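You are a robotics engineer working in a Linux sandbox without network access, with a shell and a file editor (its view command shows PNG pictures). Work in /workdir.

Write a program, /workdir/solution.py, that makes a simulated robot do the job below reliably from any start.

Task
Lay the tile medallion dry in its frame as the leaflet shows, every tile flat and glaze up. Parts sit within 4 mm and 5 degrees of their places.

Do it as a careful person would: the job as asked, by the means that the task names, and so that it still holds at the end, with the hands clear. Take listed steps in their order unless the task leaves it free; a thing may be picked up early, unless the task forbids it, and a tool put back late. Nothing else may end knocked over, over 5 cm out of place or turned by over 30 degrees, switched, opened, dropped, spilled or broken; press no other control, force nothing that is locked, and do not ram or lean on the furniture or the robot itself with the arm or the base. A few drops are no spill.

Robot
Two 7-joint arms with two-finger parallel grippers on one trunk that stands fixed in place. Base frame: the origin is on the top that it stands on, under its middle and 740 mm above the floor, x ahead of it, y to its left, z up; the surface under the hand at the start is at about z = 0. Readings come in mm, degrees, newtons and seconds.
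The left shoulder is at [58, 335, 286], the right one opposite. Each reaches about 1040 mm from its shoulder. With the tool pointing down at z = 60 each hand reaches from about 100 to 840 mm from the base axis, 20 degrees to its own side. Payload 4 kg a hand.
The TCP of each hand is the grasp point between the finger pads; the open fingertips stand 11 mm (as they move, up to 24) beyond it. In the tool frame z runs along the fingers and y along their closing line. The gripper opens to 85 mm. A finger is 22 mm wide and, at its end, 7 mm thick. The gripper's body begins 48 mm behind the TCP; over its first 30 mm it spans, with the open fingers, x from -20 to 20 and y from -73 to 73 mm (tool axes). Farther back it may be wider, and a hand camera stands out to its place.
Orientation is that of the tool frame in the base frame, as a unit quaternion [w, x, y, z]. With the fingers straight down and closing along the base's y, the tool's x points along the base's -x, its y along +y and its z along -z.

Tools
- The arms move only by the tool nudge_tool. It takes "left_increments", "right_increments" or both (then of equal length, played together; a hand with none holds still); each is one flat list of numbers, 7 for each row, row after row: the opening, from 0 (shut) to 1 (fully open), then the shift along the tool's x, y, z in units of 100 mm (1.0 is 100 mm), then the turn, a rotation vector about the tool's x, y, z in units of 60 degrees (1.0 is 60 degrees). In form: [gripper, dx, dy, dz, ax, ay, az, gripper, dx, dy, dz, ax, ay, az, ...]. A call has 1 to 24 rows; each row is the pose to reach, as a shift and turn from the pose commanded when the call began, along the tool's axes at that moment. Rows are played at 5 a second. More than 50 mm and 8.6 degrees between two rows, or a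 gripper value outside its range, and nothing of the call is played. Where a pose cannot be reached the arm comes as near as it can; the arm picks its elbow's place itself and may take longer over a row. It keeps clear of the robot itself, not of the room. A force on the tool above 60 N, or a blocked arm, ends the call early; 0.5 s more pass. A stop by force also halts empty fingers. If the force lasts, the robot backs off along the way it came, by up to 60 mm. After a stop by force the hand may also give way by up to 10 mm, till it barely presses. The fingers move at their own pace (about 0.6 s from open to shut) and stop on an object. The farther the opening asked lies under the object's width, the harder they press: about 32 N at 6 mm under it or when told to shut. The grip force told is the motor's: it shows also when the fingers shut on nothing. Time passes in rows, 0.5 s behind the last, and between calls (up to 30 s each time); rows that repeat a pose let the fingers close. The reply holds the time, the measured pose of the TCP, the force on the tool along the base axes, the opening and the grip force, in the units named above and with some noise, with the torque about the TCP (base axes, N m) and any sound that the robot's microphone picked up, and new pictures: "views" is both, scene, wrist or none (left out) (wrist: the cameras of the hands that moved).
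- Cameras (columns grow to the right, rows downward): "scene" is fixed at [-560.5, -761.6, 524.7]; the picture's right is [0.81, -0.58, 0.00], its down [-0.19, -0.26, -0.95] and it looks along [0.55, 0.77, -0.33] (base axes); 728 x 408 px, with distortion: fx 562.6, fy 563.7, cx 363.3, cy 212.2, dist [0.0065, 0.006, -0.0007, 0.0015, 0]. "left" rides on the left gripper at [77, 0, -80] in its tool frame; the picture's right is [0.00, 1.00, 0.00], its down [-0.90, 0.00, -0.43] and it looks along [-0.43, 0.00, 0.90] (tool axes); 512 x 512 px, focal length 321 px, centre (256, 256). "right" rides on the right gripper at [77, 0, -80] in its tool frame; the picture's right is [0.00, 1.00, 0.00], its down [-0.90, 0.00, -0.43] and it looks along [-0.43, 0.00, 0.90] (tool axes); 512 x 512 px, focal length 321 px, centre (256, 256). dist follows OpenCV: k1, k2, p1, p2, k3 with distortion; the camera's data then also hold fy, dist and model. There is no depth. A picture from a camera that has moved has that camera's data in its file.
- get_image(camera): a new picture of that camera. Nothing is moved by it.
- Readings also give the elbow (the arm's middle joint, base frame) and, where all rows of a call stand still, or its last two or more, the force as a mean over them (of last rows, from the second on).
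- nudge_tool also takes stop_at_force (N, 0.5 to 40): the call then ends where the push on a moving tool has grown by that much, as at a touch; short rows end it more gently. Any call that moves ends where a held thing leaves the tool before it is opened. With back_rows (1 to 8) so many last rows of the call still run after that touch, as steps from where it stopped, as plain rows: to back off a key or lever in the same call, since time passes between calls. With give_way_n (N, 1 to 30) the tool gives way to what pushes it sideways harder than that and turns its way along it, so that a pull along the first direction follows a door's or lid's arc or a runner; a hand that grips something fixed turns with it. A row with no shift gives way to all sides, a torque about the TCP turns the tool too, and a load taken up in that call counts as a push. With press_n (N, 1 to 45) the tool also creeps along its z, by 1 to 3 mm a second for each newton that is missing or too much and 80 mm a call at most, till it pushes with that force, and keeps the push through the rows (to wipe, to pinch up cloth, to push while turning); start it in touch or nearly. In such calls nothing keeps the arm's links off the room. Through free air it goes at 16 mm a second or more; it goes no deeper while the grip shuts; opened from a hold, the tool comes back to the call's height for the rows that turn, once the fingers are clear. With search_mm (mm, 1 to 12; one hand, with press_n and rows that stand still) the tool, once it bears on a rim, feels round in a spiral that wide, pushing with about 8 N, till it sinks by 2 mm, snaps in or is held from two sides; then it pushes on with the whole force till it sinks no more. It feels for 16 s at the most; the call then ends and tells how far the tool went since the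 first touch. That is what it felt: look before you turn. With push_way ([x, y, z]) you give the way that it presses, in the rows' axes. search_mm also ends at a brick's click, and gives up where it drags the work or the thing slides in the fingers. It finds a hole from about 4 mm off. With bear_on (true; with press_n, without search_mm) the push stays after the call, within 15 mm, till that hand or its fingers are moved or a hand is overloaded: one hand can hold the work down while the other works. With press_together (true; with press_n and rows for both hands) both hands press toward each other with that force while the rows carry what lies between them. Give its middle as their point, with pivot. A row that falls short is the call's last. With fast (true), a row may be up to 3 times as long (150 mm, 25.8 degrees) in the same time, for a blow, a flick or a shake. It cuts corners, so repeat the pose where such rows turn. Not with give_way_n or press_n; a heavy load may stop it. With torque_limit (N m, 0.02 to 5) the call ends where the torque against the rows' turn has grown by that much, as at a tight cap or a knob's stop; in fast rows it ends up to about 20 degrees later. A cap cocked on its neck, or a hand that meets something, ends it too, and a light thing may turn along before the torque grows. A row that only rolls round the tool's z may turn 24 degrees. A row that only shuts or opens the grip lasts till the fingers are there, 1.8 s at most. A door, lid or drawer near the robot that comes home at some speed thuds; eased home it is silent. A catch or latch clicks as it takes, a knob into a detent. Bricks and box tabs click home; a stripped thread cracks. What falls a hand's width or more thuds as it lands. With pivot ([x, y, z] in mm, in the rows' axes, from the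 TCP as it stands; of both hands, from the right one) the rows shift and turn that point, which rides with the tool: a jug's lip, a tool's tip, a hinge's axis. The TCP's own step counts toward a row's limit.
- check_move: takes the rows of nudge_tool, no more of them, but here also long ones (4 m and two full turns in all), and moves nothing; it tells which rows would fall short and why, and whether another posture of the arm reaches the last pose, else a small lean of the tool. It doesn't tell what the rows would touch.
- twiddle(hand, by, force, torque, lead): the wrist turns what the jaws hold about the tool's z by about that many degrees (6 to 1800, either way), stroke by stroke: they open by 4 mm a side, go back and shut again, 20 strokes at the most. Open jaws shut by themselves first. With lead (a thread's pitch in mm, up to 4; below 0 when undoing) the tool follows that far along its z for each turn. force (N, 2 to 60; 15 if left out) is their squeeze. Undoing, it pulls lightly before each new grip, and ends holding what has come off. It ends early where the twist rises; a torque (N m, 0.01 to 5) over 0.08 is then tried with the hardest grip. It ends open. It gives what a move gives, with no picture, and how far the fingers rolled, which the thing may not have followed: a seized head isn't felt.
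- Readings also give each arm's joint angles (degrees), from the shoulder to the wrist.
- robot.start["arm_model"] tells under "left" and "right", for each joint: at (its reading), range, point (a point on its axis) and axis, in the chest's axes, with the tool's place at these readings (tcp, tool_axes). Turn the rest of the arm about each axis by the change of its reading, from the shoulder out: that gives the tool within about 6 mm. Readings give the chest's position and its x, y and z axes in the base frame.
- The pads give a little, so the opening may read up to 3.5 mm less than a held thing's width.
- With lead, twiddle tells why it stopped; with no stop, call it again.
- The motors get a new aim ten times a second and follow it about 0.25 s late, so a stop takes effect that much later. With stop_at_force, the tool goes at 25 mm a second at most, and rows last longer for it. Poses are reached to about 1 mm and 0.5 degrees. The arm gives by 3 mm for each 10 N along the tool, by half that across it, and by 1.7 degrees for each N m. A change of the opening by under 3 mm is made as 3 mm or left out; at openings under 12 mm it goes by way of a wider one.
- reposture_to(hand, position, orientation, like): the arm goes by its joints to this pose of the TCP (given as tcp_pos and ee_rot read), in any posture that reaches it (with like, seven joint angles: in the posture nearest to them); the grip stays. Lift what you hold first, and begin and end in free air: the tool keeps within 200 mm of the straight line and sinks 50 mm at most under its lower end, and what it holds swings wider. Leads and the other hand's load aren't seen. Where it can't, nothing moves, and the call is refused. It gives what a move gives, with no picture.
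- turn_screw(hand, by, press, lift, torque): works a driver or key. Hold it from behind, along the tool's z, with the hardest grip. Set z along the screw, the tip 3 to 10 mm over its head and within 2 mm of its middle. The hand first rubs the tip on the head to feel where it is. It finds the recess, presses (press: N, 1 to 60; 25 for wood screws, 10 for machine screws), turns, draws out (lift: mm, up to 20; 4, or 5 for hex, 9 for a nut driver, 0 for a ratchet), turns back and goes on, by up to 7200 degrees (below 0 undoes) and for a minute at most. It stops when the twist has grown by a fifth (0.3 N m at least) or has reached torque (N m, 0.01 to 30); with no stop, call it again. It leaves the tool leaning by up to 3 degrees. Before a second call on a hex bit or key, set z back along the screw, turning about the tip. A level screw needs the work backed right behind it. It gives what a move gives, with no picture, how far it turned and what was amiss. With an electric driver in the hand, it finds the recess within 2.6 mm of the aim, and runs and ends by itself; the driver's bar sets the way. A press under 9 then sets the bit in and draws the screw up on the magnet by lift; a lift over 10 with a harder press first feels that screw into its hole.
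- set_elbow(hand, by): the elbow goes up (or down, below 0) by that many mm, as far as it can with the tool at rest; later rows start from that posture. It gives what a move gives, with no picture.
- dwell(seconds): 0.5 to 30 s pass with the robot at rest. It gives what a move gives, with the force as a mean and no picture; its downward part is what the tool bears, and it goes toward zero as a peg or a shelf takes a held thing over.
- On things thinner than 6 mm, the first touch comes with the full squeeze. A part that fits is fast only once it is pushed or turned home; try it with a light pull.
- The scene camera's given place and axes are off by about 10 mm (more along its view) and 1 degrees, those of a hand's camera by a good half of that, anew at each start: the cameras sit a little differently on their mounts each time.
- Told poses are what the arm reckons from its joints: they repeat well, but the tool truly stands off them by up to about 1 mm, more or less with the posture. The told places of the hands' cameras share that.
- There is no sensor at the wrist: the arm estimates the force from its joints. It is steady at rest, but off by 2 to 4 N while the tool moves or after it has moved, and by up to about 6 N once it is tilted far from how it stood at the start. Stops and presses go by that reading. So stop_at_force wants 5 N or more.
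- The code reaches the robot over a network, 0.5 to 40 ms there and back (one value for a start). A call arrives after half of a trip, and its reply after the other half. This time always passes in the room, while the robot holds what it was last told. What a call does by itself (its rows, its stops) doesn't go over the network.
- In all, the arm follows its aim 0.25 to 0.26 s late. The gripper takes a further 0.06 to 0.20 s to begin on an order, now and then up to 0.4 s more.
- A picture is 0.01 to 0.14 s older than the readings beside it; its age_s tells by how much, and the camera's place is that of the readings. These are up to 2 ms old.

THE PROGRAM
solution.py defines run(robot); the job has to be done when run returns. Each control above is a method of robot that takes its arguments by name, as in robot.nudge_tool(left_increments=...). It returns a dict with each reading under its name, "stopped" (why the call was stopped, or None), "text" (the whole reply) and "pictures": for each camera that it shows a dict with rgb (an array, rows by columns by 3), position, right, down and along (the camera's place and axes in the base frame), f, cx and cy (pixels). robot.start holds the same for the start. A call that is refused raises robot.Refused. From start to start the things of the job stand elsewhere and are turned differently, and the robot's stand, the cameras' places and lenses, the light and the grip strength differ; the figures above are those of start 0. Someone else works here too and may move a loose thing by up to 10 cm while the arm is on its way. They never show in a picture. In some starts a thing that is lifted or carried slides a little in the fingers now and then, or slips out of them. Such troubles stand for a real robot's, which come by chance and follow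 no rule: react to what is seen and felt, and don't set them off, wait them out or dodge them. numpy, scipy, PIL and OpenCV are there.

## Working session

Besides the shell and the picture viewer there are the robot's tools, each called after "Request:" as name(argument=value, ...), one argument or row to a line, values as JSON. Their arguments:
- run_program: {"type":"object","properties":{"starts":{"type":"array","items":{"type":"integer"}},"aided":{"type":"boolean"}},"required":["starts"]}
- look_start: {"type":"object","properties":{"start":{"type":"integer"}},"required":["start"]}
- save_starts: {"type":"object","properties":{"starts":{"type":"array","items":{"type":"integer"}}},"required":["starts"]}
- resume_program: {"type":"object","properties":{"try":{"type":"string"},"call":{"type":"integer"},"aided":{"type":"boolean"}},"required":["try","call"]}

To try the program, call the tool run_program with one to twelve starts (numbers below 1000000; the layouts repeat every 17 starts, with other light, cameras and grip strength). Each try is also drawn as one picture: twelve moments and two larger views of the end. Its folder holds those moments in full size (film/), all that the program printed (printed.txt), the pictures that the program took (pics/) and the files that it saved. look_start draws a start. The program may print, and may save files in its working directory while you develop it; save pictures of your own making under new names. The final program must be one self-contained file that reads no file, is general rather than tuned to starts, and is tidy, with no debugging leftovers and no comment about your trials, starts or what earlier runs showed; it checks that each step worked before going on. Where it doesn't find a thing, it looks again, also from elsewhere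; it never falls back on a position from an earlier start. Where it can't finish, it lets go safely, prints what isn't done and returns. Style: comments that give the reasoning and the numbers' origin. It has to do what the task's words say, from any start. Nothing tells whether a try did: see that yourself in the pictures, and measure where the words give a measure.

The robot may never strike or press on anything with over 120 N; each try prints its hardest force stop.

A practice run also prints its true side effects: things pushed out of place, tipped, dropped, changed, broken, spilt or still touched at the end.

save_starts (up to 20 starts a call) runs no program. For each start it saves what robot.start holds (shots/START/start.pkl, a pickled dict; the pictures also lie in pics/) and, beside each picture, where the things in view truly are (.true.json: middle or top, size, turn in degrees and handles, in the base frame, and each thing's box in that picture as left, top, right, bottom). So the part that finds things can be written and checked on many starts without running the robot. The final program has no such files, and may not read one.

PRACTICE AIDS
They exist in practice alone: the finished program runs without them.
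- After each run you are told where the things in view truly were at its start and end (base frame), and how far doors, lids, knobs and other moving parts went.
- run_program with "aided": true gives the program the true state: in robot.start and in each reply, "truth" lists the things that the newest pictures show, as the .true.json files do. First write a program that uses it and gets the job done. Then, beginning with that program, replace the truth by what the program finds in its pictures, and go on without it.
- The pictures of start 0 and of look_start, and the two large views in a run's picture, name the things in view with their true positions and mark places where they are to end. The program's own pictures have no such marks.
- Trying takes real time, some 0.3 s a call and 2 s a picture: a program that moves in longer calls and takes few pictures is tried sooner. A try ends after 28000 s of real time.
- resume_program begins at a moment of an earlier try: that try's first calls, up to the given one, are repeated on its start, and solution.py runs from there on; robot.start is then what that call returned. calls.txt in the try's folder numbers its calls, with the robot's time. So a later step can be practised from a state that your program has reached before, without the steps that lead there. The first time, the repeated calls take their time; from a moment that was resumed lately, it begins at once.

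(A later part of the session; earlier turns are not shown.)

```bash
cd /workdir && cat src/00_head.py src/20_arm.py
```

```text
"""Lay the tile medallion dry in its frame, in the order of the leaflet's steps.

Units are mm, degrees and newtons; places are in the base frame unless a comment says otherwise.

The joints of the medallion are about 1 mm wide, which is less than the arms and the cameras are
off. So each hand camera is first calibrated on the frame, heights are felt for with the
fingertips, and a tile is steered to its place by pictures that show it together with the frame.

Each tile is looked at closely before it is taken, watched in the fingers, and measured once it is
laid. One that has slipped, rolled or been moved is found again and brought in anew.
"""
import itertools
import math
from collections import namedtuple

import cv2
import numpy as np
from scipy.ndimage import gaussian_filter1d
from scipy.optimize import least_squares, linprog
from scipy.spatial.transform import Rotation

# ---------------------------------------------------------------------------------------------
# The kit
# ---------------------------------------------------------------------------------------------

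# Length, width, height, and the radius to which the top edges are rounded, as measured on the kit:
# a wall tile is one or two 50 mm modules less a 1 mm joint.
Size = namedtuple("Size", "length width height rounding")
SIZES = {
    "green": Size(99.0, 49.0, 10.0, 1.0),
    "cream": Size(99.0, 49.0, 10.0, 1.0),
    "star": Size(49.0, 49.0, 10.0, 1.0),
    "pencil": Size(163.0, 13.0, 20.0, 4.0),
}
TOPPLED = Size(163.0, 20.0, 13.0, 3.0)  # a pencil tile on its side

# The frame, likewise: half widths of its opening, of its rails' outside and of the board under
# them, and the heights of its floor and of the rails' top over the table.
INNER, OUTER, BOARD = 90.0, 110.0, 113.0
FLOOR, RIM = 12.0, 20.0

# The leaflet's steps 2 to 8. u runs to the right and v toward the rail marked TOP, from the
# frame's middle; turn is the direction of the tile's length. The wall tiles lie on a 50 mm grid
# round the star, and each pencil tile runs into one corner. home is the way, in u and v, to what a
# tile will lie against: the wall tiles laid before it, or for a pencil tile that corner.
Slot = namedtuple("Slot", "name kind u v turn home")
SLOTS = (
    Slot("upper green tile", "green", 25.0, 50.0, 0.0, (0, 0)),
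    Slot("star tile", "star", 0.0, 0.0, 90.0, (0, 1)),
    Slot("left cream tile", "cream", -50.0, 25.0, 90.0, (1, 0)),
    Slot("lower green tile", "green", -25.0, -50.0, 0.0, (0, 1)),
    Slot("right cream tile", "cream", 50.0, -25.0, 90.0, (-1, 1)),
    Slot("top pencil tile", "pencil", 7.0, 82.0, 0.0, (1, 1)),
    Slot("left pencil tile", "pencil", -82.0, 7.0, 90.0, (-1, 1)),
    Slot("bottom pencil tile", "pencil", -7.0, -82.0, 0.0, (-1, -1)),
    Slot("right pencil tile", "pencil", 82.0, -7.0, 90.0, (1, -1)),
)

# The leaflet is an A3 sheet, 420 by 297 mm, that leans back on a foot.
LEAFLET_WIDTH, LEAFLET_DEPTH, LEAFLET_HEIGHT, LEAFLET_LEAN = 420.0, 193.0, 265.0, 27.0


class Trouble(Exception):
    """A step did not work; the message says what was seen or felt."""


class Bump(Trouble):
    """An arm met something where there should have been free air."""


class Missing(Trouble):
    """A tile is not to be seen near where it should be."""


class Refusal(Trouble):
    """The robot would not do what was asked, and nothing has moved."""


# A picture that makes no sense may also end in a computation that fails.
MISHAPS = (Trouble, ArithmeticError, ValueError, cv2.error)


# ---------------------------------------------------------------------------------------------
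# Geometry
# ---------------------------------------------------------------------------------------------

UP = np.array([0.0, 0.0, 1.0])
FINGERS_DOWN = np.diag([-1.0, 1.0, -1.0])


def wrap(angle, period=360.0):
    return (angle + period / 2) % period - period / 2


def ramp(value, zero, one):
    return np.clip((value - zero) / (one - zero), 0.0, 1.0)


def turned(yaw, pitch=0.0, roll=0.0):
    return Rotation.from_euler("ZYX", [yaw, pitch, roll], degrees=True).as_matrix()


class Pose:
    """A place p and axes R (as columns)."""

    def __init__(self, p, R):
        self.p, self.R = np.array(p, float), np.array(R, float)

    @staticmethod
    def level(x, y, z, yaw):
        return Pose([x, y, z], turned(yaw))

    @staticmethod
    def tool(p, yaw, pitch=0.0, roll=0.0):
        """Fingers down at yaw 0, with the camera on the -x side; pitch swings them toward it."""
        return Pose(p, turned(yaw, pitch, roll) @ FINGERS_DOWN)

    def __mul__(self, other):
        return Pose(self.p + self.R @ other.p, self.R @ other.R)

    def __call__(self, points):
        return np.asarray(points, float) @ self.R.T + self.p

    def inverse(self):
        return Pose(-self.R.T @ self.p, self.R.T)

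    def shifted(self, by):
        return Pose(self.p + by, self.R)

    def at_height(self, z):
        return Pose([self.p[0], self.p[1], z], self.R)

    def varied(self, x):
        """Shifted by x[:3] along its own axes and turned about them by the vector x[3:]."""
        return self * Pose(x[:3], Rotation.from_rotvec(x[3:], degrees=True).as_matrix())

    def spun(self, turn):
        return self.varied([0, 0, 0, 0, 0, turn])

    def toward(self, other, share):
        step = self.inverse() * other
        return self.varied(share * np.r_[step.p, Rotation.from_matrix(step.R).as_rotvec(degrees=True)])

    def flattened(self, z):
        return Pose.level(self.p[0], self.p[1], z, self.yaw)

    @property
    def yaw(self):
        return math.degrees(math.atan2(self.R[1, 0], self.R[0, 0]))

    @property
    def tilt(self):
        return math.degrees(math.acos(min(1.0, abs(self.R[2, 2]))))

    @property
    def tool_angles(self):
        return Rotation.from_matrix(self.R @ FINGERS_DOWN).as_euler("ZYX", degrees=True)


def angle_between(a, b):
    return math.degrees(Rotation.from_matrix(a.R.T @ b.R).magnitude())


def box_corners(xs, ys, zs):
    return np.array(list(itertools.product(xs, ys, zs)), float)


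def plan_distance(points, pose, length, width):
    """How far points lie outside a rectangle, seen from above (below 0 inside it)."""
    local = np.abs(pose.flattened(0).inverse()(points)[..., :2]) - [length / 2, width / 2]
    return np.linalg.norm(np.maximum(local, 0), axis=-1) + np.minimum(local.max(-1), 0)


def tip_reach(opening):
    """How far the fingertips stand beyond the TCP: 24 mm shut, 11 mm open, on a 60 mm link."""
    return math.sqrt(60.0 ** 2 - (opening / 2 - 5.0) ** 2) - 35.8


def finger_points(opening):
    """In the tool's axes: the pads' corners, the fingers' backs, and the links behind them."""
    gap, tip = opening / 2, tip_reach(opening)
    one = np.vstack([box_corners((-11, 0, 11), (gap, gap + 7), (tip, tip - 15)),
                     box_corners((-9, 9), (gap + 14,), (tip - 6,)),
                     box_corners((-20, 0, 20), (gap + 20, gap + 38), (tip - 38,))])
    return np.vstack([one, one * [1, -1, 1]])


def tip_height(tool, opening):
    return tool(finger_points(opening))[:, 2].min()


def place_all(poses, points):
    """The same points carried by each of many poses."""
    P, R = np.array([pose.p for pose in poses]), np.array([pose.R for pose in poses])
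    return P[:, None] + np.einsum("nij,kj->nki", R, points)


class Tile:
    """A tile as last seen. Its pose is the middle of the face that it lies on, with x along its length.

    A pencil tile that has fallen may have rolled: roll is 90 on its side and 180 with its glaze down.
    """

    def __init__(self, kind, pose, score=1.0, roll=0):
        self.kind, self.pose, self.score, self.roll = kind, pose, score, roll
        self.period = 90 if kind == "star" else 180  # the turn that leaves it looking the same
        self.fallen = False  # it has slipped from the fingers, and may lie on anything
        self.vague = False  # its colour shows, but how it lies could not be measured
        self.misses = 0  # how often it could not be taken

    @property
    def size(self):
        return TOPPLED if self.roll == 90 else SIZES[self.kind]

    def at(self, pose):
        return Tile(self.kind, pose, self.score, self.roll)

    def moved(self, by):
        return self.at(by * self.pose)

    def offset(self, pose):
        """How far it is from a pose, seen from above, in mm and in degrees."""
        return np.linalg.norm((self.pose.p - pose.p)[:2]), abs(wrap(self.pose.yaw - pose.yaw, self.period))

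    def footprint(self, margin, step):
        """Points that cover its underside and a margin round it, in its own axes."""
        xs, ys = (np.linspace(-half, half, math.ceil(2 * half / step) + 1)
                  for half in (self.size.length / 2 + margin, self.size.width / 2 + margin))
        return box_corners(xs, ys, (0,))

    def corners(self):
        length, width, height, _ = self.size
        return self.pose(box_corners((-length / 2, length / 2), (-width / 2, width / 2), (0, height)))

    def distance(self, points):
        return plan_distance(points, self.pose, self.size.length, self.size.width)


# ---------------------------------------------------------------------------------------------
# The arms
# ---------------------------------------------------------------------------------------------

FULL_OPENING = 85.0  # from the gripper's data, like the fingers' sizes
# The force reading wanders by up to 4 N in motion; a touch has to stand out from that.
TOUCH_FORCE = 6.0
# This much also levels a tile that hangs askew in the fingers.
SEATING_FORCE = 12.0
# Nothing low stands higher than a laid pencil tile, at 32 mm.
PASSING_HEIGHT = 40.0

# Balls that cover a hand behind its fingers, as x, y, z and radius in the tool's axes: knuckles,
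# palm, camera with its bracket, and the wrist up to its joint.
HAND_BALLS = np.array([
    (0, 48, -50, 22), (0, -48, -50, 22), (0, 0, -85, 42), (0, 0, -130, 42), (80, 0, -92, 30), (50, 0, -115, 25),
    (50, 0, -165, 35), (0, 0, -180, 42), (0, 0, -240, 45), (0, 0, -305, 52)], float)
# The fingers' corners, open and shut.
FINGER_CORNERS = np.vstack([box_corners((-11, 11), (-50, 50), (11, -15)), box_corners((-11, 11), (0,), (24,))])
LINK_RADIUS = 48.0
# The mast between the arms: a foot of 100 mm across with a plate on it, and a pole that leans back.
MAST_BALLS = np.array([(0, 0, 20, 52), (0, 0, 65, 52), (-10, 0, 130, 30), (-25, 0, 200, 30),
                       (-45, 0, 290, 30), (-65, 0, 380, 30), (-85, 0, 470, 30)], float)


class Body:
    """The robot with its latest readings, and what its arms have to keep clear of."""

    def __init__(self, robot):
        self.robot = robot
        self.reading = dict(robot.start)
        self.leaflet = None
        self.table = None
        self.arms = {hand: Arm(self, hand) for hand in ("left", "right")}

    def call(self, control, **arguments):
        try:
            reply = getattr(self.robot, control)(**arguments)
        except self.robot.Refused as refusal:
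            raise Refusal(f"{control} was refused: {refusal}")
        self.reading.update(reply)
        return reply

    def other(self, arm):
        return self.arms["left" if arm.hand == "right" else "right"]

    def clearance(self, points, own=None):
        """How far points are from the mast, the leaflet and the arms' pedestals.

        Each arm but own is taken to be at rest, with its upper arm standing over its pedestal.
        """
        gaps = [np.min(np.linalg.norm(points[..., None, :] - MAST_BALLS[:, :3], axis=-1) - MAST_BALLS[:, 3], -1)]
        for arm in self.arms.values():
            off = points - arm.shoulder
            over = np.maximum(off[..., 2] - (0 if arm is own else arm.upper), 0)
            gaps.append(np.hypot(np.linalg.norm(off[..., :2], axis=-1), over) - LINK_RADIUS)
        if self.leaflet is not None:
            x, y, z = np.moveaxis(self.leaflet.inverse()(points), -1, 0)
            lean = math.radians(LEAFLET_LEAN)
            before = np.maximum(x * math.cos(lean) + z * math.sin(lean), z - LEAFLET_HEIGHT)
            before = np.maximum(before, -LEAFLET_DEPTH - x)
            beside = np.abs(y) - LEAFLET_WIDTH / 2
            # 8 mm are taken off for the error of its measured place.
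            gaps.append(np.hypot(np.maximum(before, 0), np.maximum(beside, 0)) - 8)
        return np.min(gaps, 0)


class Arm:
    """One arm: what it can reach with its elbow up, and how it gets there."""

    def __init__(self, body, hand):
        self.body, self.hand = body, hand
        start = body.robot.start
        model = start["arm_model"][hand]
        chest = Pose(start["chest position"], np.array(start["chest axes"]).T)
        joints = chest(model["point"])
        self.shoulder = np.array([joints[0, 0], joints[0, 1], joints[1, 2]])
        self.upper = np.linalg.norm(joints[3] - joints[1])
        self.fore = np.linalg.norm(joints[5] - joints[3])
        self.wrist_to_tcp = np.linalg.norm(chest(model["tcp"]) - joints[5])
        self.sense = np.sign(model["axis"][0][2])  # joints 1, 3, 5 and 7 count mirrored on the two arms
        self.outward = np.sign(self.shoulder[1])
        self.aim = self.pose  # the commanded pose, from which rows are counted
        self.asked_opening = self.opening
        self.load = None  # the tile in the fingers, with its pose in the tool's axes
        self.shunned = []  # tool poses at which something went wrong
        self.camera = Camera(start["pictures"][hand], self.pose)

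    @property
    def pose(self):
        w, x, y, z = self.body.reading[self.hand + "_ee_rot"]
        return Pose(self.body.reading[self.hand + "_tcp_pos"], Rotation.from_quat([x, y, z, w]).as_matrix())

    @property
    def opening(self):
        return self.body.reading[self.hand + "_opening"]

    def look(self):
        reply = self.body.call("get_image", camera=self.hand)
        return View(self.camera, reply["pictures"][self.hand], self.opening)

    # ----- what can be reached

    def heading(self, p):
        return math.degrees(math.atan2(p[1] - self.shoulder[1], p[0] - self.shoulder[0]))

    def awkwardness(self, p):
        """How far a point is from the middle of the arm's reach."""
        return abs(np.linalg.norm((p - self.shoulder)[:2]) - 480)

    def posture(self, poses):
        """Joint angles, elbows, wrists and reaches for tool poses, with the elbow straight up."""
        P, R = np.array([pose.p for pose in poses]), np.array([pose.R for pose in poses])
        along = R[:, :, 2]
        wrist = P - self.wrist_to_tcp * along
        span = wrist - self.shoulder
        reach, out = np.linalg.norm(span, axis=1), np.hypot(span[:, 0], span[:, 1])
        radial = span * [1, 1, 0] / out[:, None]
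        bend = np.arccos(np.clip((reach ** 2 - self.upper ** 2 - self.fore ** 2) / (2 * self.upper * self.fore), -1, 1))
        lean = np.arctan2(out, span[:, 2]) - np.arctan2(self.fore * np.sin(bend), self.upper + self.fore * np.cos(bend))
        elbow = self.shoulder + self.upper * (radial * np.sin(lean)[:, None] + UP * np.cos(lean)[:, None])
< truncated lines 360-364 >
... 1), np.sum(a * b, 1))

        angles = np.degrees(np.stack([
            self.sense * np.arctan2(span[:, 1], span[:, 0]), lean, 0 * lean, bend,
            -self.sense * about(forearm, np.cross(UP, radial), hinge),
            np.arccos(np.clip(np.sum(forearm * along, 1), -1, 1)),
            -self.sense * about(along, -hinge, R[:, :, 1])], 1))
        return angles, elbow, wrist, reach

    def gaps(self, poses, load=None):
        """For each tool pose, how near hand, forearm or load come to anything tall."""
        _, elbow, wrist, _ = self.posture(poses)
        hand = place_all(poses, HAND_BALLS[:, :3])
        forearm = wrist[:, None] + (elbow - wrist)[:, None] * np.linspace(0.2, 0.8, 4)[:, None]
        small = FINGER_CORNERS if load is None else np.vstack([FINGER_CORNERS, load.corners(), load.pose.p])
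        return np.min([np.min(self.body.clearance(hand, self) - HAND_BALLS[:, 3], 1),
                       np.min(self.body.clearance(forearm, self), 1) - LINK_RADIUS,
                       np.min(self.body.clearance(place_all(poses, small), self), 1)], 0)

    def strain(self, poses, passing=False, load=None):
        """For each tool pose 0 if it is easy, more near a limit, and infinity if it cannot be had.

        Poses that are only passed through may come a little nearer to the limits.
        """
        angles, _, wrist, reach = self.posture(poses)
        hand = place_all(poses, HAND_BALLS[:, :3])
        gap = np.minimum(self.gaps(poses, load), np.min(hand[..., 2] - HAND_BALLS[:, 3], 1) - RIM)
        # Joint 4 ends at a reach of 243 mm and the arm is straight at 735 mm. Near its limits, and
        # from about 140 degrees of joint 7 on, the arm swings its elbow aside by itself.
        give = 1.0 if passing else 0.0
        roll = np.abs(angles[:, 6])
        possible = ((reach > 264 - 6 * give) & (reach < 722 + 5 * give) & (gap > 6 - 5 * give)
                    & (roll < 160 + 8 * give) & (np.abs(angles[:, 0]) < 160) & (np.abs(angles[:, 4]) < 160)
                    & (angles[:, 5] > 20 - 8 * give) & (angles[:, 5] < 110 + 4 * give)
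                    & (np.linalg.norm((wrist - self.shoulder)[:, :2], axis=1) > 100))
        strain = (ramp(reach, 310, 264) ** 2 + ramp(reach, 680, 722) ** 2 + 2 * ramp(roll, 105, 160) ** 2
                  + 2 * ramp(gap, 35, 6) ** 2 + ramp(angles[:, 5], 35, 20))
        if self.body.table is not None:  # beyond the table's edge there may be a wall
            strain += 2 * np.any(~self.body.table.holds(hand) & (hand[..., 0] > self.shoulder[0]), 1)
        for pose in self.shunned:
            strain += 3 * (np.linalg.norm(hand - pose(HAND_BALLS[:, :3]), axis=-1).mean(1) < 28)
        return np.where(possible, strain, math.inf)

    def route(self, start, goal, load=None):
        """Tool poses from start to goal, round the shoulder and as low as can be, or None."""
        ends = np.array([[self.heading(pose.p), np.linalg.norm((pose.p - self.shoulder)[:2]), pose.p[2],
                          *pose.tool_angles] for pose in (start, goal)])
        # Of the ways round that lead to the goal's yaw, only one keeps joint 7 within its range.
        roll = -self.sense * np.diff(self.posture([start, goal])[0][:, 6])[0]
        sweep = ends[1, 0] - ends[0, 0] - roll
        ends[1, 3] = ends[0, 3] + sweep + wrap(ends[1, 3] - ends[0, 3] - sweep)
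        detours = itertools.product((0, 40, 90, 170, 300), (0, 50, -50, 110, -110, 180, -220))
        best, least = None, math.inf
        for cost, rise, bulge in sorted((4 * rise + abs(bulge), rise, bulge) for rise, bulge in detours):
            if cost >= least:
                break
            s = np.linspace(0, 1, 121)[:, None]
            track = ends[0] + s * (ends[1] - ends[0])
            track[:, 1:3] += np.minimum(1, 1.4 * np.sin(np.pi * s)) * [bulge, rise]
            heading = np.radians(track[:, 0])
            P = np.c_[self.shoulder[:2] + track[:, 1:2] * np.c_[np.cos(heading), np.sin(heading)], track[:, 2]]
            R = Rotation.from_euler("ZYX", track[:, 3:], degrees=True).as_matrix() @ FINGERS_DOWN
            poses = [Pose(*pair) for pair in zip(P, R)]
            if (np.isfinite(self.strain(poses[3:], True, load)).all()
                    and np.abs(np.diff(self.posture(poses)[0], axis=0)).max() < 20):
                cost += self.hazard(poses, load)
                if cost < least:
                    best, least = poses, cost
        return best

    def hazard(self, track, load):
        """What it costs, in mm of detour, to pass near something or to carry a tile near the table's edge."""
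        P, gaps = np.array([pose.p for pose in track]), self.gaps(track, load)
        # An arm in motion lags and cuts corners, so away from its ends a track should keep 40 mm clear.
        wanted = np.min([gaps[end] + np.linalg.norm(P - P[end], axis=1) / 4 for end in (0, -1)], 0).clip(max=40)
        hazard = 30 * np.max(wanted - gaps)
        if load is not None:
            hazard += 300 * ~self.body.table.holds(P[:, None] + box_corners((-40, 40), (-40, 40), (0,))).all()
        return hazard

    def viewpoint(self, point, distance, yaw, pitch=0.0, aside=0.0):
        """A tool pose, as like the wished one as may be, whose camera sees a point over the fingers."""
        poses, costs = [], []
        for turn, lean, farther in itertools.product((0, 25, -25, 50, -50, 90, -90, 135, -135),
                                                     (0, 15, -15, 30, -30, 45), (1.0, 1.25, 1.6)):
            tool = Pose.tool([0, 0, 0], yaw + turn, pitch + lean)
            camera = tool * self.camera.mount
            poses.append(tool.shifted(point - camera.p - distance * farther * camera.R @ [aside, -0.2, 1]))
            costs.append(abs(turn) / 50 + abs(lean) / 30 + 2 * (farther - 1) if poses[-1].p[2] > 80 else math.inf)
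        costs = costs + self.strain(poses)
        return next(filter(self.can_visit, [poses[i] for i in np.argsort(costs)[:9] if np.isfinite(costs[i])]), None)

    # ----- moving

    def rows(self, poses, opening):
        rows, turn = [], np.zeros(3)
        for pose in poses:
            step = self.aim.inverse() * pose
            # Beyond half a turn, the rotation vector has to go on growing instead of flipping over.
            short = Rotation.from_matrix(step.R).as_rotvec(degrees=True)
            long = short * (1 - 360 / max(np.linalg.norm(short), 1e-6))
            turn = long if np.linalg.norm(long - turn) < np.linalg.norm(short - turn) else short
            rows += [min(opening / FULL_OPENING, 1.0), *step.p / 100, *turn / 60]
        return {self.hand + "_increments": [float(value) for value in rows]}

    def follow(self, track, stride=30.0, **options):
        """Move through the poses of track in rows of about stride mm. Returns why it stopped, or None."""
        track = [self.aim] + list(track)
        lengths = [max(np.linalg.norm(b.p - a.p) / stride, angle_between(a, b) / 6.5, 1e-6)
                   for a, b in zip(track, track[1:])]
        marks = np.r_[0, np.cumsum(lengths)]
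        poses = []
        for mark in np.linspace(0, marks[-1], math.ceil(marks[-1]) + 1)[1:]:
            i = min(np.searchsorted(marks, mark) - 1, len(lengths) - 1)
            poses.append(track[i].toward(track[i + 1], (mark - marks[i]) / lengths[i]))
        # The last pose is repeated so that the arm has settled when it is read. Calls are kept to
        # 20 rows, which is well short of half a turn.
        poses.append(poses[-1])
        for first in range(0, len(poses), 20):
            part = poses[first:first + 20]
            reply = self.body.call("nudge_tool", **self.rows(part, self.asked_opening), **options)
            self.aim, now = part[-1], self.pose
            if reply["stopped"]:
                nearest = min(part, key=lambda pose: np.linalg.norm(pose.p - now.p) + 3 * angle_between(pose, now))
                self.aim = Pose(now.p, nearest.R if angle_between(nearest, now) < 1 else now.R)
                return reply["stopped"]
            missed = np.linalg.norm(now.p - self.aim.p), angle_between(now, self.aim)
            if missed[0] > 8 or missed[1] > 4:
                self.aim = now
                raise Trouble(f"the {self.hand} arm fell {missed[0]:.0f} mm and {missed[1]:.0f} degrees short")
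        return None

    def move(self, *track, stride=30.0):
        """Move through free air, where any stop is trouble."""
        stopped = self.follow(track, stride)
        now = self.pose
        if not stopped and (np.linalg.norm(now.p - self.aim.p) > 1.8 or angle_between(now, self.aim) > 1.0):
            self.aim = now  # the reckoned aim has drifted from the robot's own
            stopped = self.follow(track[-1:], stride)
        self.raise_if(stopped)

    def raise_if(self, stopped):
        if stopped:
            raise (Trouble if "left the tool" in stopped else Bump)(f"the {self.hand} arm was stopped ({stopped})")

    def trim(self, goal):
        """Make a small move as exactly as can be. The joints stick till their aim is about 1 mm off."""
        for _ in range(3):
            self.raise_if(self.follow([goal], 5.0))
            if np.linalg.norm(self.pose.p - goal.p) < 0.7 and angle_between(self.pose, goal) < 0.45:
                return
            self.aim = self.aim.toward(self.pose, 0.5)

    def rise(self, by):
        if by > 0:
            self.move(self.aim.shifted(UP * by), stride=12.0)

    def clear_up(self, height=PASSING_HEIGHT):
        """Rise till the fingers and their load can pass over everything on the table."""
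        lowest = tip_height(self.aim, self.opening)
        if self.load is not None:
            lowest = min(lowest, self.aim(self.load.corners())[:, 2].min())
        self.rise(height - lowest)

    def feel(self, goal, force=TOUCH_FORCE):
        """Move straight toward goal until something is touched; tells whether it was.

        The arm gives by 0.3 mm a newton, so goal has to lie that far beyond what is to be touched.
        A touch that comes early is tried once more, since the force reading may have misled.
        """
        for _ in range(2):
            stopped = self.follow([goal], 4.0, stop_at_force=force)
            if not stopped or not self.holds_load() or np.linalg.norm(self.pose.p - goal.p) < 3.7 + 0.3 * force:
                break
        return bool(stopped)

    def holds_load(self):
        """False if there should be a tile in the fingers, but they are not as far apart as it is wide."""
        return self.load is None or self.opening > SIZES[self.load.kind].width - 4

    def check_load(self):
        if not self.holds_load():
            raise Trouble(f"the {self.load.kind} tile has slipped out")

    def set_fingers(self, opening):
        """Open or shut, with a second of rest: 0.6 s for the way and up to 0.6 s of delay."""
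        self.asked_opening = max(opening, 0.0)
        self.body.call("nudge_tool", **self.rows([self.aim] * 5, self.asked_opening))

    def falls_short(self, track):
        """Whether the robot's own check, which knows its body best, objects to a track."""
        return "would fall short" in self.body.call("check_move", **self.rows(track, self.asked_opening))["text"]

    def can_visit(self, goal, *onward):
        """Whether the empty hand can travel to goal and go on through more poses. The arms make ready for it."""
        self.body.other(self).park()
        track = self.set_out(goal)
        return track is not None and not self.falls_short(track[::15] + list(onward))

    def swing(self, goal):
        """Go to a pose by the joints, ending with the elbow up. The hand may stray on the way."""
        x, y, z, w = Rotation.from_matrix(goal.R).as_quat()
        reply = self.body.call("reposture_to", hand=self.hand, position=[float(c) for c in goal.p],
                               orientation=[float(c) for c in (w, x, y, z)],
                               like=[float(angle) for angle in self.posture([goal])[0][0]])
        self.aim = self.pose if reply["stopped"] else goal
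        self.raise_if(reply["stopped"])

    def overlook(self, heading, radius, pitch):
        """A pose well above the leaflet, with the camera outward; heading counts to the arm's own side."""
        heading *= self.outward
        return Pose.tool(self.shoulder * [1, 1, 0] + turned(heading) @ [radius, 0, 420.0], heading + 180, pitch)

    @property
    def rest(self):
        return self.overlook(40, 300, 0)

    def astray(self):
        """Whether the arm has left the posture that is planned for: its elbow aside, or its wrist bent backward."""
        off = self.posture([self.pose])[1][0] - self.body.reading[self.hand + "_elbow"]
        return np.linalg.norm(off) > 90 or self.body.reading[self.hand + "_joint angles"][5] < 0

    def park(self):
        if np.linalg.norm(self.aim.p - self.rest.p) < 5 and not self.astray():
            return
        self.clear_up()
        track = None if self.astray() else self.route(self.aim, self.rest, self.load)
        if track:
            self.move(*track, stride=40.0)
            return
        # Back out along the fingers and go up, out of the way of all that a swing might meet.
        start = self.aim.varied([0, 0, -40, 0, 0, 0]) if self.aim.p[2] < 150 else self.aim
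        inward = (self.shoulder - start.p) * [1, 1, 0]
        inward *= max(0.0, 1 - 520 / np.linalg.norm(inward))
        self.move(start, start.shifted(inward).at_height(max(start.p[2], 400.0)))
        # Out of an odd posture the robot does not find a way every time, nor to every pose.
        for heading, radius in 3 * ((40, 300), (0, 450), (20, 560), (-20, 380)):
            try:
                self.swing(self.overlook(heading, radius, 0))
                break
            except Refusal:
                continue
        if np.linalg.norm(self.aim.p - self.rest.p) > 5 or self.astray():
            self.swing(self.rest)

    def set_out(self, goal):
        """Get to where a route to goal begins, and return that route or None."""
        self.clear_up()
        if self.load is None and self.astray():
            self.park()
        track = self.route(self.aim, goal, self.load)
        if track is None and self.load is None:
            self.park()
            track = self.route(self.aim, goal)
        return track

    def travel(self, goal, alone=True):
        """Go to a pose in free air; if alone, the other arm is put out of the way first."""
        if alone:
            self.body.other(self).park()
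        try:
            track = self.set_out(goal)
            if track is None:
                raise Trouble(f"the {self.hand} arm has no way to {goal.p.round()}")
            self.move(*track, stride=40.0 if self.load is None else 25.0)
        except Trouble:
            self.shunned.append(goal)
            raise
        if self.astray():
            self.body.call("set_elbow", hand=self.hand, by=300.0)
```

View /workdir/v/ends.png

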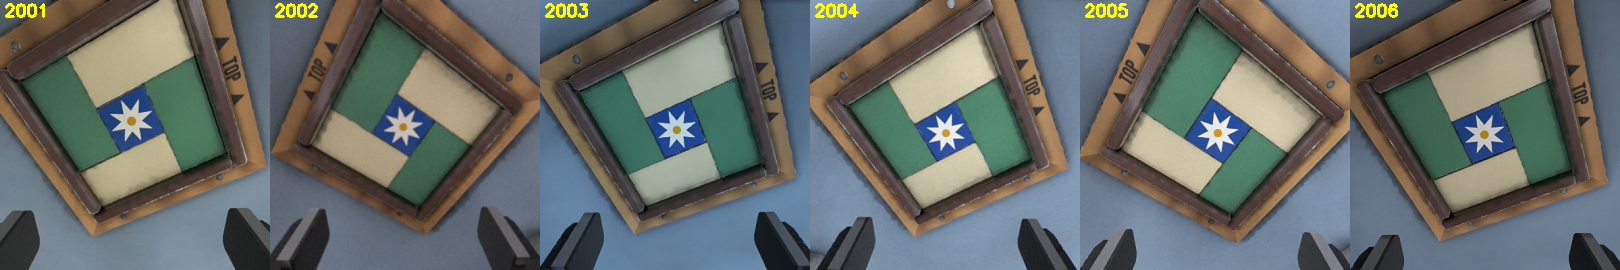

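```bash
cd /workdir && sed -n 1,420p src/50_job.py
```

```text
# ---------------------------------------------------------------------------------------------
# The job
# ---------------------------------------------------------------------------------------------

# Places from which each hand looks over the table: heading, radius and pitch for Arm.overlook.
# A wall may stand beside the table, so no hand goes much farther aside than it does at the start.
OVERLOOKS = ((50, 280, 18), (-8, 600, 25), (-5, 330, 5), (-55, 320, 0))
OTHER_OVERLOOKS = ((62, 240, 10), (25, 520, 20), (15, 280, -10), (-35, 480, 15), (-75, 260, -10))

# How far off its place, in mm and degrees, a tile is set right, and how far it may stay if that
# does not help. The task allows 4 mm and 5 degrees; the rest is for the error of measuring.
NEAT, TOLERABLE = (2.0, 2.0), (3.2, 4.0)
DRAGS = 3
# Nine tiles take nine to fifteen steps if all goes well; the rest is for slips and second tries.
STEPS, SETBACKS = 90, 12


class Job:
    def __init__(self, robot):
        self.body = Body(robot)
        self.arms = list(self.body.arms.values())
        self.bench = self.planner = None
        self.begun = set()  # the slots whose turn has come
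        self.drags = dict.fromkeys(SLOTS, 0)
        self.shaken = False  # whether laid tiles may have been pushed since they were measured

    # ----- getting to know the table

    def look_over(self, overlooks):
        views = []
        for arm in self.arms:
            arm.park()
        for arm in self.arms:
            for overlook in overlooks:
                try:
                    arm.swing(arm.overlook(*overlook))
                except Trouble as trouble:
                    print("One view is left out:", trouble)
                    continue
                views.append(arm.look())
            arm.swing(arm.rest)
        return views

    def frame_views(self, arm, frame, distance):
        """Pictures of the frame with the hand turned, and with the frame on either side in them."""
        views = []
        for roll, aside in ((-100, 0.22), (-100, -0.22), (-10, 0.25), (10, -0.25), (100, 0.22), (100, -0.22)):
            pose = arm.viewpoint(frame.p + UP * RIM, distance, arm.heading(frame.p) + 180 + roll, aside=aside)
            if pose is not None:
                arm.travel(pose)
                views.append(arm.look())
        return views

    def survey(self):
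        """Find the table, the frame, the leaflet and the tiles, and calibrate both cameras."""
        for arm in self.arms:  # the leaflet's place is not known yet, so get above it first
            arm.rise(arm.rest.p[2] - 20 - arm.aim.p[2])
        for arm in self.arms:
            arm.swing(arm.rest)
        views = []
        for overlooks in (OVERLOOKS, OTHER_OVERLOOKS):
            views += self.look_over(overlooks)
            for arm in self.arms:
                arm.camera.balance([view for view in views if view.camera is arm.camera])
            for view in views:
                view.refresh()
            frame = find_frame(views)
            self.body.table = Table(views)
            if frame is not None:
                self.body.leaflet = find_leaflet(self.body.table, frame)
            if self.body.leaflet is not None:
                break
        else:
            raise Trouble("the frame or the leaflet is not to be seen")

        close = []
        for distance in (290, 340):
            close += [view for arm in self.arms for view in self.frame_views(arm, frame, distance)]
            exact = calibrate(close, frame)
            for view in views + close:
                view.refresh()
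            exact = exact and turn_to_top(exact, close)
            if exact:
                break
        else:
            raise Trouble("the frame's edges or its TOP mark could not be made out")

        self.body.table = Table(views + close)
        self.body.leaflet = find_leaflet(self.body.table, exact) or self.body.leaflet
        self.bench = Bench(self.body, exact)
        self.planner = Planner(self.body, self.bench)
        self.bench.take_stock(views + close)
        if len(self.bench.loose) < len(SLOTS):  # one that is not on the list might be knocked
            self.bench.take_stock(views + close + self.look_over(OTHER_OVERLOOKS))

    def survey_again(self):
        """Find the leaflet and the loose tiles afresh, when things are not as they were last seen."""
        views = self.look_over(OVERLOOKS + OTHER_OVERLOOKS)
        self.body.leaflet = find_leaflet(Table(views), self.bench.frame) or self.body.leaflet
        self.bench.take_stock(views + [self.view_frame(0)])

    def look_at(self, point, distance, yaw, pitch=0.0, arm=None):
        """A picture of a point, or None: with the given arm if it can, else with the one that is better placed."""
        for arm in sorted(self.arms, key=lambda other: (other is not arm, other.awkwardness(point))):
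            pose = arm.viewpoint(point, distance, yaw(arm), pitch)
            if pose is not None:
                arm.asked_opening = FULL_OPENING
                arm.travel(pose)
                if arm.opening < FULL_OPENING - 2:
                    arm.set_fingers(FULL_OPENING)
                return arm.look()
        return None

    def view_frame(self, turn):
        middle = self.bench.frame.p + UP * RIM
        for distance in (230, 330):
            view = self.look_at(middle, distance, lambda arm: arm.heading(middle) + 180 + turn)
            if view is not None:
                return view
        raise Trouble("no hand can look at the frame")

    def inspect(self, tile, plan):
        """Look closely at a loose tile, along it and as the plan would take it; it may have been moved."""
        def yaw(arm):
            wished = (plan.pose * plan.grip.taking).tool_angles[0] if plan else arm.heading(tile.pose.p) + 180
            return wished + wrap(tile.pose.yaw - wished, tile.period) + turn

        seen = False
        for distance, turn in ((200, 0), (330, 0), (200, 0), (240, 80)):
            pitch = plan.grip.taking.tool_angles[1] if plan else 0.0
            expected = tile.pose.p
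            view = self.look_at(expected + UP * 10, distance, yaw, pitch, plan and plan.arm)
            if view is not None and self.bench.find_again(view, tile):
                seen = True
                # Only near the middle of a close picture is a tile sure to show whole.
                if not tile.vague and distance < 300 and np.linalg.norm(tile.pose.p - expected) < 30:
                    break
        if not seen:
            self.bench.loose.remove(tile)
            self.bench.mirages.append(tile)
            raise Missing(f"no {tile.kind} tile shows near {tile.pose.p[:2].round()}")
        tile.vague |= tile.misses >= 2  # it may lean on something
        tile.fallen &= tile.vague or tile.pose.p[2] > 1

    # ----- taking up and putting down

    def pick(self, plan):
        """Take a tile and lift it, after a last look from just above it."""
        arm, tile, grip = plan.arm, plan.tile, plan.grip

        def over(tool):
            return tool.shifted(UP * (tile.corners()[:, 2].max() + 12 - tip_height(tool, grip.opening)))

        arm.asked_opening = grip.opening
        arm.travel(over(plan.pose * grip.taking))
        arm.set_fingers(grip.opening)
        tile.pose = plan.pose
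        measured, fitness = self.bench.measure(arm.look(), tile, tile.pose)
        if fitness > 0.55:
            changed = (measured.roll != tile.roll and not tile.vague) or angle_between(measured.pose, tile.pose) > 8
            tile.pose, tile.roll = measured.pose, measured.roll
            if changed:
                raise Trouble(f"from close by, the {tile.kind} tile lies otherwise than it seemed to")
        elif not tile.vague:
            raise Trouble(f"the {tile.kind} tile is no longer where it was seen")
        tool = tile.pose * grip.taking
        if arm.falls_short([over(tool), tool]):
            raise Trouble(f"the {arm.hand} arm cannot get down to the {tile.kind} tile")
        arm.trim(over(tool))

        # The grip is only a few millimetres deep, so feel for the surface that the tile lies on.
        deepest = tool.shifted(UP * (tile.pose.p[2] - tip_height(tool, grip.opening)))
        if tile.pose.tilt < 1 and self.bench.gap(deepest(finger_points(grip.opening)) + UP * 3, but=tile).min() > 2:
            if arm.feel(deepest.shifted(-UP * 3)):
                error = tip_height(arm.pose, arm.opening) - tile.pose.p[2]
                if error > 3:
                    raise Trouble(f"the fingers met something {error:.0f} mm too high")
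                tool = tool.shifted(UP * error)
        elif arm.feel(tool) and arm.pose.p[2] > tool.p[2] + 1.5:
            if arm.pose.p[2] > tool.p[2] + tile.size.height / 2 or not tile.vague:
                raise Trouble(f"the fingers met something beside the {tile.kind} tile")
            tool = arm.aim.shifted(UP * 1.5)
        arm.trim(tool)

        # 6 mm under its width gives the full squeeze. Openings under 12 mm go by way of a wider one.
        arm.set_fingers(0 if tile.kind == "pencil" else tile.size.width - 8)
        if tile.vague and tile.kind == "pencil":
            tile.roll = 90 if arm.opening > 16 else 0
        width = tile.size.width
        if not width - 3 < arm.opening < (grip.opening - 3 if grip.skew or tile.vague else width + 2.5):
            raise Trouble(f"the fingers shut to {arm.opening:.0f} mm on the {tile.kind} tile")
        landed = arm.pose.inverse()(tool.p) * [1, 0, 1]
        arm.load = tile.at(grip.holding.inverse().shifted(landed))
        self.bench.loose.remove(tile)
        arm.rise(15)
        arm.clear_up()

    @staticmethod
    def measure_load(arm, view):
        """See how the tile sits in the fingers: it can slide down the pads and swing between them."""
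        load = arm.load
        arm.check_load()
        # The pads centre it. A wall tile's crisp edges also show what the camera is still off by.
        aside = 0.05 if load.kind == "pencil" else 0.6
        fits = [fit_tile(view, load.moved(view.tool), (3, aside, 0.3, 0.05, 0.3, aside), 4.0)]
        if quality(fits[0]) < 0.75 or fits[0].support[0::2][fits[0].seen[0::2] >= 4].min(initial=1) < 0.5:
            tips = Pose([0, 0, tip_reach(arm.opening)], np.eye(3))
            starts = [view.tool * tips.varied([along, 0, down, 0, swing, 0]) * tips.inverse()
                      for swing in (0, 5, -5, 12, -12, 20, -20) for along in (0, 7, -7) for down in (0, 3)]
            fits += [fit_tile(view, load.moved(start), (4, aside, 1.5, 0.05, 4, aside), 4.0) for start in starts]
        if load.kind == "pencil":
            # Its dull ends are easily mixed up with the rails' edges, so only a swing that shows clearly,
            # with both ends in view, is believed. One that goes unseen evens out as it is felt down.
            fits = [fit for fit in fits[1:] if quality(fit) > 0.85 and fit.seen.min() >= 4]
        elif max(map(quality, fits)) < 0.45:
            raise Trouble(f"the {load.kind} tile does not show in the fingers as it should")
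        if fits:
            load.pose = view.tool.inverse() * max(fits, key=lambda fit: round(quality(fit), 1)).pose

    @staticmethod
    def let_go(arm):
        """Open just enough to clear the tile, and go up."""
        tile = arm.load.moved(arm.pose)
        arm.set_fingers(arm.opening + 7)
        arm.load = None
        arm.rise(40)
        return tile

    def put_down(self, arm, goal):
        """Set the held tile on the table at goal."""
        tool = goal * arm.load.pose.inverse()
        arm.travel(tool.shifted(UP * PASSING_HEIGHT))
        arm.feel(tool.shifted(-UP * 7), SEATING_FORCE)
        arm.check_load()
        # A tile that has slid in the fingers hangs lower, and one end of it lower still.
        if arm.pose.p[2] > tool.p[2] + 9:
            arm.shunned.append(tool)
            raise Trouble("something lies where the tile was to be put down")
        tile = self.let_go(arm)
        tile.pose = tile.pose.flattened(0)
        self.bench.loose.append(tile)

    def roll_back(self, giver, spare):
        """Hand a rolled pencil tile over to the other hand, which sets it down rolled back by a quarter.

        One hand alone would have to lie on the table for that. If the hands cannot meet with
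        this grip, the tile is put down at spare, to be taken anew.
        """
        taker = self.body.other(giver)
        giver.travel(spare.at_height(PASSING_HEIGHT) * giver.load.pose.inverse())
        view = giver.look()
        self.measure_load(giver, view)
        if glaze_side(view, giver.load.moved(view.tool)) < 0:
            giver.load.pose = giver.load.pose.spun(180)
        meeting = self.planner.meeting(giver)
        if meeting is None:
            giver.shunned.append(spare * giver.load.pose.inverse())
            self.put_down(giver, self.planner.place_to_spare(giver))
            return
        planned = giver.load.pose
        try:
            giver.travel(meeting.giving.varied(STANDOFF))
            taker.asked_opening = 45.0
            taker.travel(meeting.taking.varied(STANDOFF), alone=False)
            taker.set_fingers(45.0)
            giver.move(meeting.giving, stride=15.0)
            self.measure_load(giver, giver.look())
            giver.trim(meeting.giving * planned * giver.load.pose.inverse())
            if taker.falls_short([meeting.taking]):
                raise Trouble("the hands cannot get near enough to each other")
            self.hand_over(giver, taker, meeting)
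        except Trouble:
            giver.shunned.append(meeting.giving)
            taker.shunned.append(meeting.taking)
            raise
        self.put_down(taker, self.planner.place_to_spare(taker))

    @staticmethod
    def hand_over(giver, taker, meeting):
        """Whichever hand ends up empty backs away; the giver lets go only once the taker holds."""
        taken = Tile("pencil", meeting.holding.inverse(), roll=giver.load.roll - 90)
        try:
            if taker.feel(meeting.taking):
                raise Trouble("the taking hand met something")
            taker.set_fingers(0)
            if abs(taker.opening - taken.size.width) > 2.5:
                raise Trouble(f"the taking hand shut to {taker.opening:.0f} mm on the pencil tile")
            giver.load, taker.load = None, taken
        finally:
            empty = giver if giver.load is None else taker
            empty.set_fingers(45.0)
            empty.move(empty.aim.varied(STANDOFF), stride=15.0)

    def steer(self, arm, goal):
        """Bring the held tile over goal. Returns what carries poses into this arm's reckoning there."""
        under = self.bench.ground(goal(arm.load.footprint(4, 5))).max()
        arm.clear_up()
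        if np.linalg.norm((arm.aim(arm.load.pose.p) - goal.p)[:2]) > 10:
            arm.travel(goal.at_height(PASSING_HEIGHT) * arm.load.pose.inverse())
        for _ in range(2):
            view = arm.look()
            self.measure_load(arm, view)
            shift = self.bench.frame_shift(view, arm.load)
            if shift is None:
                raise Trouble("the frame does not show under the held tile")
            arm.trim(shift * goal.at_height(max(under, RIM) + 4) * arm.load.pose.inverse())
        return shift

    def lay_wall_tile(self, arm, slot, goal):
        """Lower it 3 mm clear of its neighbours, slide it up to them, and let go.

        Beside a neighbour one finger has to stay above that, so the tile sinks its last 6 mm alone.
        """
        clear = self.bench.frame.R @ [*slot.home, 0] * -3.0
        shift = self.steer(arm, goal.shifted(clear))
        tool = goal * arm.load.pose.inverse()
        tips = tool(np.vstack([finger_points(arm.opening), finger_points(arm.opening + 7)]))
        under = self.bench.ground(tips, margin=1.0)
        lift = max(0.0, np.max(under + 1.0 - tips[:, 2]))
        tool = shift * tool.shifted(UP * lift)
        touched = arm.feel(tool.shifted(clear - UP * (0 if lift else 2.5)))
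        arm.check_load()
        early = arm.pose.p[2] - tool.p[2]
        # It may have slid down the pads by 5 mm; on a rail or a neighbour it would stand 8 or 10 mm high.
        if early > max(2.2, 5.5 - lift):
            raise Trouble(f"the {slot.name} stopped {early:.0f} mm too high")
        arm.trim(tool.shifted(UP * (early + 0.7 if touched else 0)))

    def lay_pencil_tile(self, arm, slot, goal):
        """Set it on the rails at its corner, slide it in off them, and lower it into its slot.

        The wall tiles stand 2 mm over the rails, so sliding in pushes back any that is in the way.
        """
        corner = self.bench.frame.R @ [*slot.home, 0]
        along = goal.R[:, 0] * (corner @ goal.R[:, 0])
        out = corner - along
        onto = 3.5 * out + 2.0 * along
        # Its slot is 2 mm wider than it is. Later tries allow for a tile that has slid along in the fingers.
        for inward, back in ((0.6, 0.5), (1.3, 2.5), (0.0, 4.5), (1.3, 1.0)):
            tool = self.steer(arm, goal.shifted(onto)) * goal * arm.load.pose.inverse()
            arm.feel(tool.shifted(onto + UP * (RIM - FLOOR - 5)), SEATING_FORCE)
            arm.check_load()
            on_rail = arm.pose.p[2] - tool.p[2]
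            if on_rail > RIM - FLOOR + 6:
                raise Trouble(f"the {slot.name} stopped {on_rail:.0f} mm over the floor")
            entry = -inward * out - back * along
            arm.trim(tool.shifted(entry + UP * (on_rail + 0.4)))
            arm.feel(tool.shifted(entry - UP * 4.5), SEATING_FORCE)
            arm.check_load()
            seated = arm.pose.p[2] - tool.p[2]
            # With one end still on a rail, the grip would stay 2 mm high at least.
            if seated < 1.2 or on_rail - seated > RIM - FLOOR - 1:
                arm.feel(tool.shifted(0.4 * corner + UP * (seated + 0.3)))
                return
            print(f"The {slot.name} stands {seated:.0f} mm high; trying again.")
        raise Trouble(f"the {slot.name} does not go into its slot")

    @staticmethod
    def stands_proud(arm, tile):
        """Feel the top of a laid pencil tile. With one end on a rail, its middle is 4 mm too high."""
        arm.set_fingers(0)
        tips = arm.aim(UP * tip_reach(0))
        top = tile.pose.p + UP * tile.size.height
        tool = arm.aim.shifted([*(top - tips)[:2], top[2] - tip_height(arm.aim, 0)])
        arm.move(tool.at_height(arm.aim.p[2]), tool.shifted(UP * 20), stride=15.0)
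        arm.feel(tool.shifted(-UP * 3.5))
        proud = arm.pose.p[2] - tool.p[2]
        arm.rise(45)
        arm.set_fingers(FULL_OPENING)
        return proud > 2

    def carry_in(self, plan, slot):
        """Lay the held tile in its slot, and make sure that it lies there."""
        arm = plan.arm
        self.measure_load(arm, arm.look())
        (self.lay_pencil_tile if slot.kind == "pencil" else self.lay_wall_tile)(arm, slot, plan.goal)
        arm.check_load()
        self.let_go(arm)
        tile = Tile(slot.kind, plan.goal)
        self.bench.loose.append(tile)  # till it is known to lie flat
        if slot.kind == "pencil" and self.stands_proud(arm, tile):
            raise Trouble(f"the {slot.name} does not lie flat in its slot")
        self.bench.laid[slot] = self.bench.loose.pop()
        if self.bench.check_laid(arm.look(), [slot]):
            self.review([slot])

    def free_hand(self, arm, on_the_spot):
        """Put down what a hand still holds, at a free place or on the spot, and lift the fingers clear."""
        if arm.load is not None and arm.holds_load():
            if on_the_spot:
                arm.feel(arm.aim.shifted(-UP * (arm.aim(arm.load.corners())[:, 2].min() + 4)))
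            else:
                arm.clear_up()
                self.put_down(arm, self.planner.place_to_spare(arm))
        if arm.load is not None:
            tile, arm.load = arm.load.moved(arm.pose), None
            tile.pose, tile.fallen = self.bench.resting(tile, tile.pose, -2.0), True
            self.bench.loose.append(tile)
            arm.set_fingers(max(arm.opening, tile.size.width) + 7)
        elif arm.asked_opening < max(arm.opening - 3, 5):  # shut on something that it was not meant to hold
            arm.set_fingers(min(max(arm.opening + 10, 30), FULL_OPENING))
        # A pencil tile that has fallen across a laid one stands 52 mm high.
        arm.clear_up(60.0)

    def recover(self):
        """After trouble: leave both hands empty and clear."""
        for arm in sorted(self.arms, key=lambda arm: arm.load is not None):
            for attempt in range(5):
                try:
                    self.free_hand(arm, on_the_spot=attempt >= 3)
                    break
                except MISHAPS as trouble:
                    print(f"While freeing the {arm.hand} hand: {trouble}.")

    # ----- checking and setting right

    def off_place(self, slot, limits):
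        return np.any(np.greater(self.bench.laid[slot].offset(self.bench.place(slot)), limits))

    def review(self, slots):
```

```bash
cd /workdir && sed -n 421,900p src/50_job.py
```

```text
        """Measure laid tiles from above; those that do not show in their places count as loose."""
        for turn in (0, 70, -70):
            if slots:
                slots = self.bench.check_laid(self.view_frame(turn), slots)
        for slot in slots:
            print(f"The {slot.name} does not show flat in its place.")
            self.bench.loose.append(self.bench.laid.pop(slot))

    def drag(self, tile, goal):
        """Slide a tile toward goal under two fingertips, where they have no room to grip it."""
        choices = []
        for arm, turn in itertools.product(self.arms, (0, 90, 180, 270)):
            # Fingertips far apart along the tile steer its turn best.
            opening = float(np.clip((tile.size.length if turn % 180 else tile.size.width) - 25, 0, 60))
            height = tile.pose.p[2] + tile.size.height + tip_reach(opening)
            tool = Pose.tool([*tile.pose.p[:2], height], tile.pose.yaw + turn)
            cost = self.planner.reach_costs(arm, [tool, tool.shifted((goal.p - tile.pose.p) * [1, 1, 0])]).sum()
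            choices.append((cost - opening / 30, arm, tool, opening))
        cost, arm, tool, opening = min(choices, key=lambda choice: choice[0])
        if math.isinf(cost):
            raise Trouble(f"no hand can press on the {tile.kind} tile")
        arm.asked_opening = opening
        arm.travel(tool.shifted(UP * 30))
        arm.set_fingers(opening)
        if not arm.feel(tool.shifted(-UP * 5)):
            raise Trouble(f"no {tile.kind} tile is felt under the fingers")
        # 2.5 mm of the arm's give make 8 N. The arm and the pads yield 1 mm before the tile follows.
        arm.follow([arm.aim.shifted(-UP * 2.5)])
        way = (goal.p - tile.pose.p) * [1, 1, 0]
        turn = wrap(goal.yaw - tile.pose.yaw, tile.period)
        arm.follow([arm.aim.shifted(way * (1 + 1 / max(np.linalg.norm(way), 1))).spun(-turn)], 3.0)
        arm.rise(45)
        arm.set_fingers(FULL_OPENING)
        tile.pose = Pose(goal.p, turned(tile.pose.yaw + turn - goal.yaw) @ goal.R)
        return arm

    def set_right(self, slot):
        """Drag a laid wall tile onto its place; a pencil tile that is off is taken up again."""
        if slot.kind == "pencil" or self.drags[slot] >= DRAGS:
            self.bench.loose.append(self.bench.laid.pop(slot))
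            self.drags[slot] = 0
            raise Trouble("it is off its place")
        self.drags[slot] += 1
        arm = self.drag(self.bench.laid[slot], self.bench.place(slot))
        self.shaken = True
        if self.bench.check_laid(arm.look(), [slot]):
            self.review([slot])

    def adopt(self, tile):
        """Count a wall tile as laid if it lies flat in the frame and can be slid to a place whose turn has come."""
        if tile.kind != "pencil" and not tile.vague and tile.pose.tilt < 1 and abs(tile.pose.p[2] - FLOOR) < 1:
            for slot in self.begun.difference(self.bench.laid):
                place = self.bench.place(slot)
                distance, turn = tile.offset(place)
                if slot.kind == tile.kind and distance < 70 and turn < 20 and self.bench.slides(tile, place):
                    self.bench.loose.remove(tile)
                    self.bench.laid[slot] = tile
                    return True
        return False

    # ----- one tile after the other

    def strays(self):
        """Loose tiles that have to be seen to before any other."""
        return [tile for tile in self.bench.loose if tile.fallen or self.bench.on_frame(tile)]

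    def advance(self, slot):
        """Bring a tile into a slot, or one stage nearer to it."""
        bench, planner = self.bench, self.planner
        if not any(tile.kind == slot.kind for tile in bench.loose):
            self.survey_again()
        tiles = self.strays()[-1:] or [tile for tile in bench.loose if tile.kind == slot.kind]
        if not tiles:
            raise Trouble(f"no loose {slot.kind} tile is to be seen")
        plan = planner.plan(slot, tiles)
        tile = plan.tile if plan else tiles[0]
        self.inspect(tile, plan)
        self.shaken |= bench.on_frame(tile)
        if self.adopt(tile):
            return
        plan = planner.approved_plan(slot, tile)
        if plan is None:
            goal = planner.way_out(tile)
            if goal is None:
                raise Trouble(f"no hand can get at the {tile.kind} tile")
            self.drag(tile, goal)
            return
        try:
            self.pick(plan)
        except Trouble:
            plan.arm.shunned.append(plan.pose * plan.grip.taking)
            tile.misses += 1
            raise
        if plan.final:
            self.carry_in(plan, slot)
        elif tile.roll and not tile.vague:
            self.roll_back(plan.arm, plan.goal)
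        else:
            self.put_down(plan.arm, plan.goal)

    def next_slot(self):
        """The first slot that is empty, or whose tile should be set right; None if there is none."""
        for slot in SLOTS:
            fussy = slot.kind != "pencil" and self.drags[slot] < DRAGS
            if slot not in self.bench.laid or self.off_place(slot, NEAT if fussy else TOLERABLE):
                return slot
        return None

    def step(self):
        """Do the next thing that is due; tells whether the job is done."""
        if self.shaken and not self.strays():
            self.review(list(self.bench.laid))
            self.shaken = False
        slot = self.next_slot()
        if slot is None:
            return True
        self.begun.add(slot)
        if slot in self.bench.laid:
            self.set_right(slot)
        else:
            self.advance(slot)
        self.shaken |= self.next_slot() is None  # the whole medallion gets a last look
        return False

    def work(self):
        """Go on till the job is done, or till setbacks follow each other with no new tile laid."""
        self.survey()
        setbacks, furthest, lost = 0, 0, False
        for _ in range(STEPS):
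            try:
                if lost:
                    lost = False
                    self.survey_again()
                if self.step():
                    return
            except MISHAPS as trouble:
                print(f"Setback: {trouble}.")
                self.recover()
                setbacks += 1
                if setbacks >= SETBACKS:
                    break
                self.shaken = True
                lost = isinstance(trouble, (Bump, Missing)) or setbacks % 4 == 0
            if len(self.bench.laid) > furthest:
                setbacks, furthest = 0, len(self.bench.laid)
        raise Trouble("too many tries have not helped")

    def undone(self):
        return [slot for slot in SLOTS
                if self.bench is None or slot not in self.bench.laid or self.off_place(slot, TOLERABLE)]


def run(robot):
    job = Job(robot)
    try:
        job.work()
    except MISHAPS as trouble:
        print(f"Giving up: {trouble}.")
    for arm in job.arms:
        try:
            arm.park()
        except MISHAPS as trouble:
            print(f"While clearing the hands: {trouble}.")
    if job.undone():
        print("Not done:", ", ".join(slot.name for slot in job.undone()))
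    else:
        print("All nine tiles lie in their places.")
```

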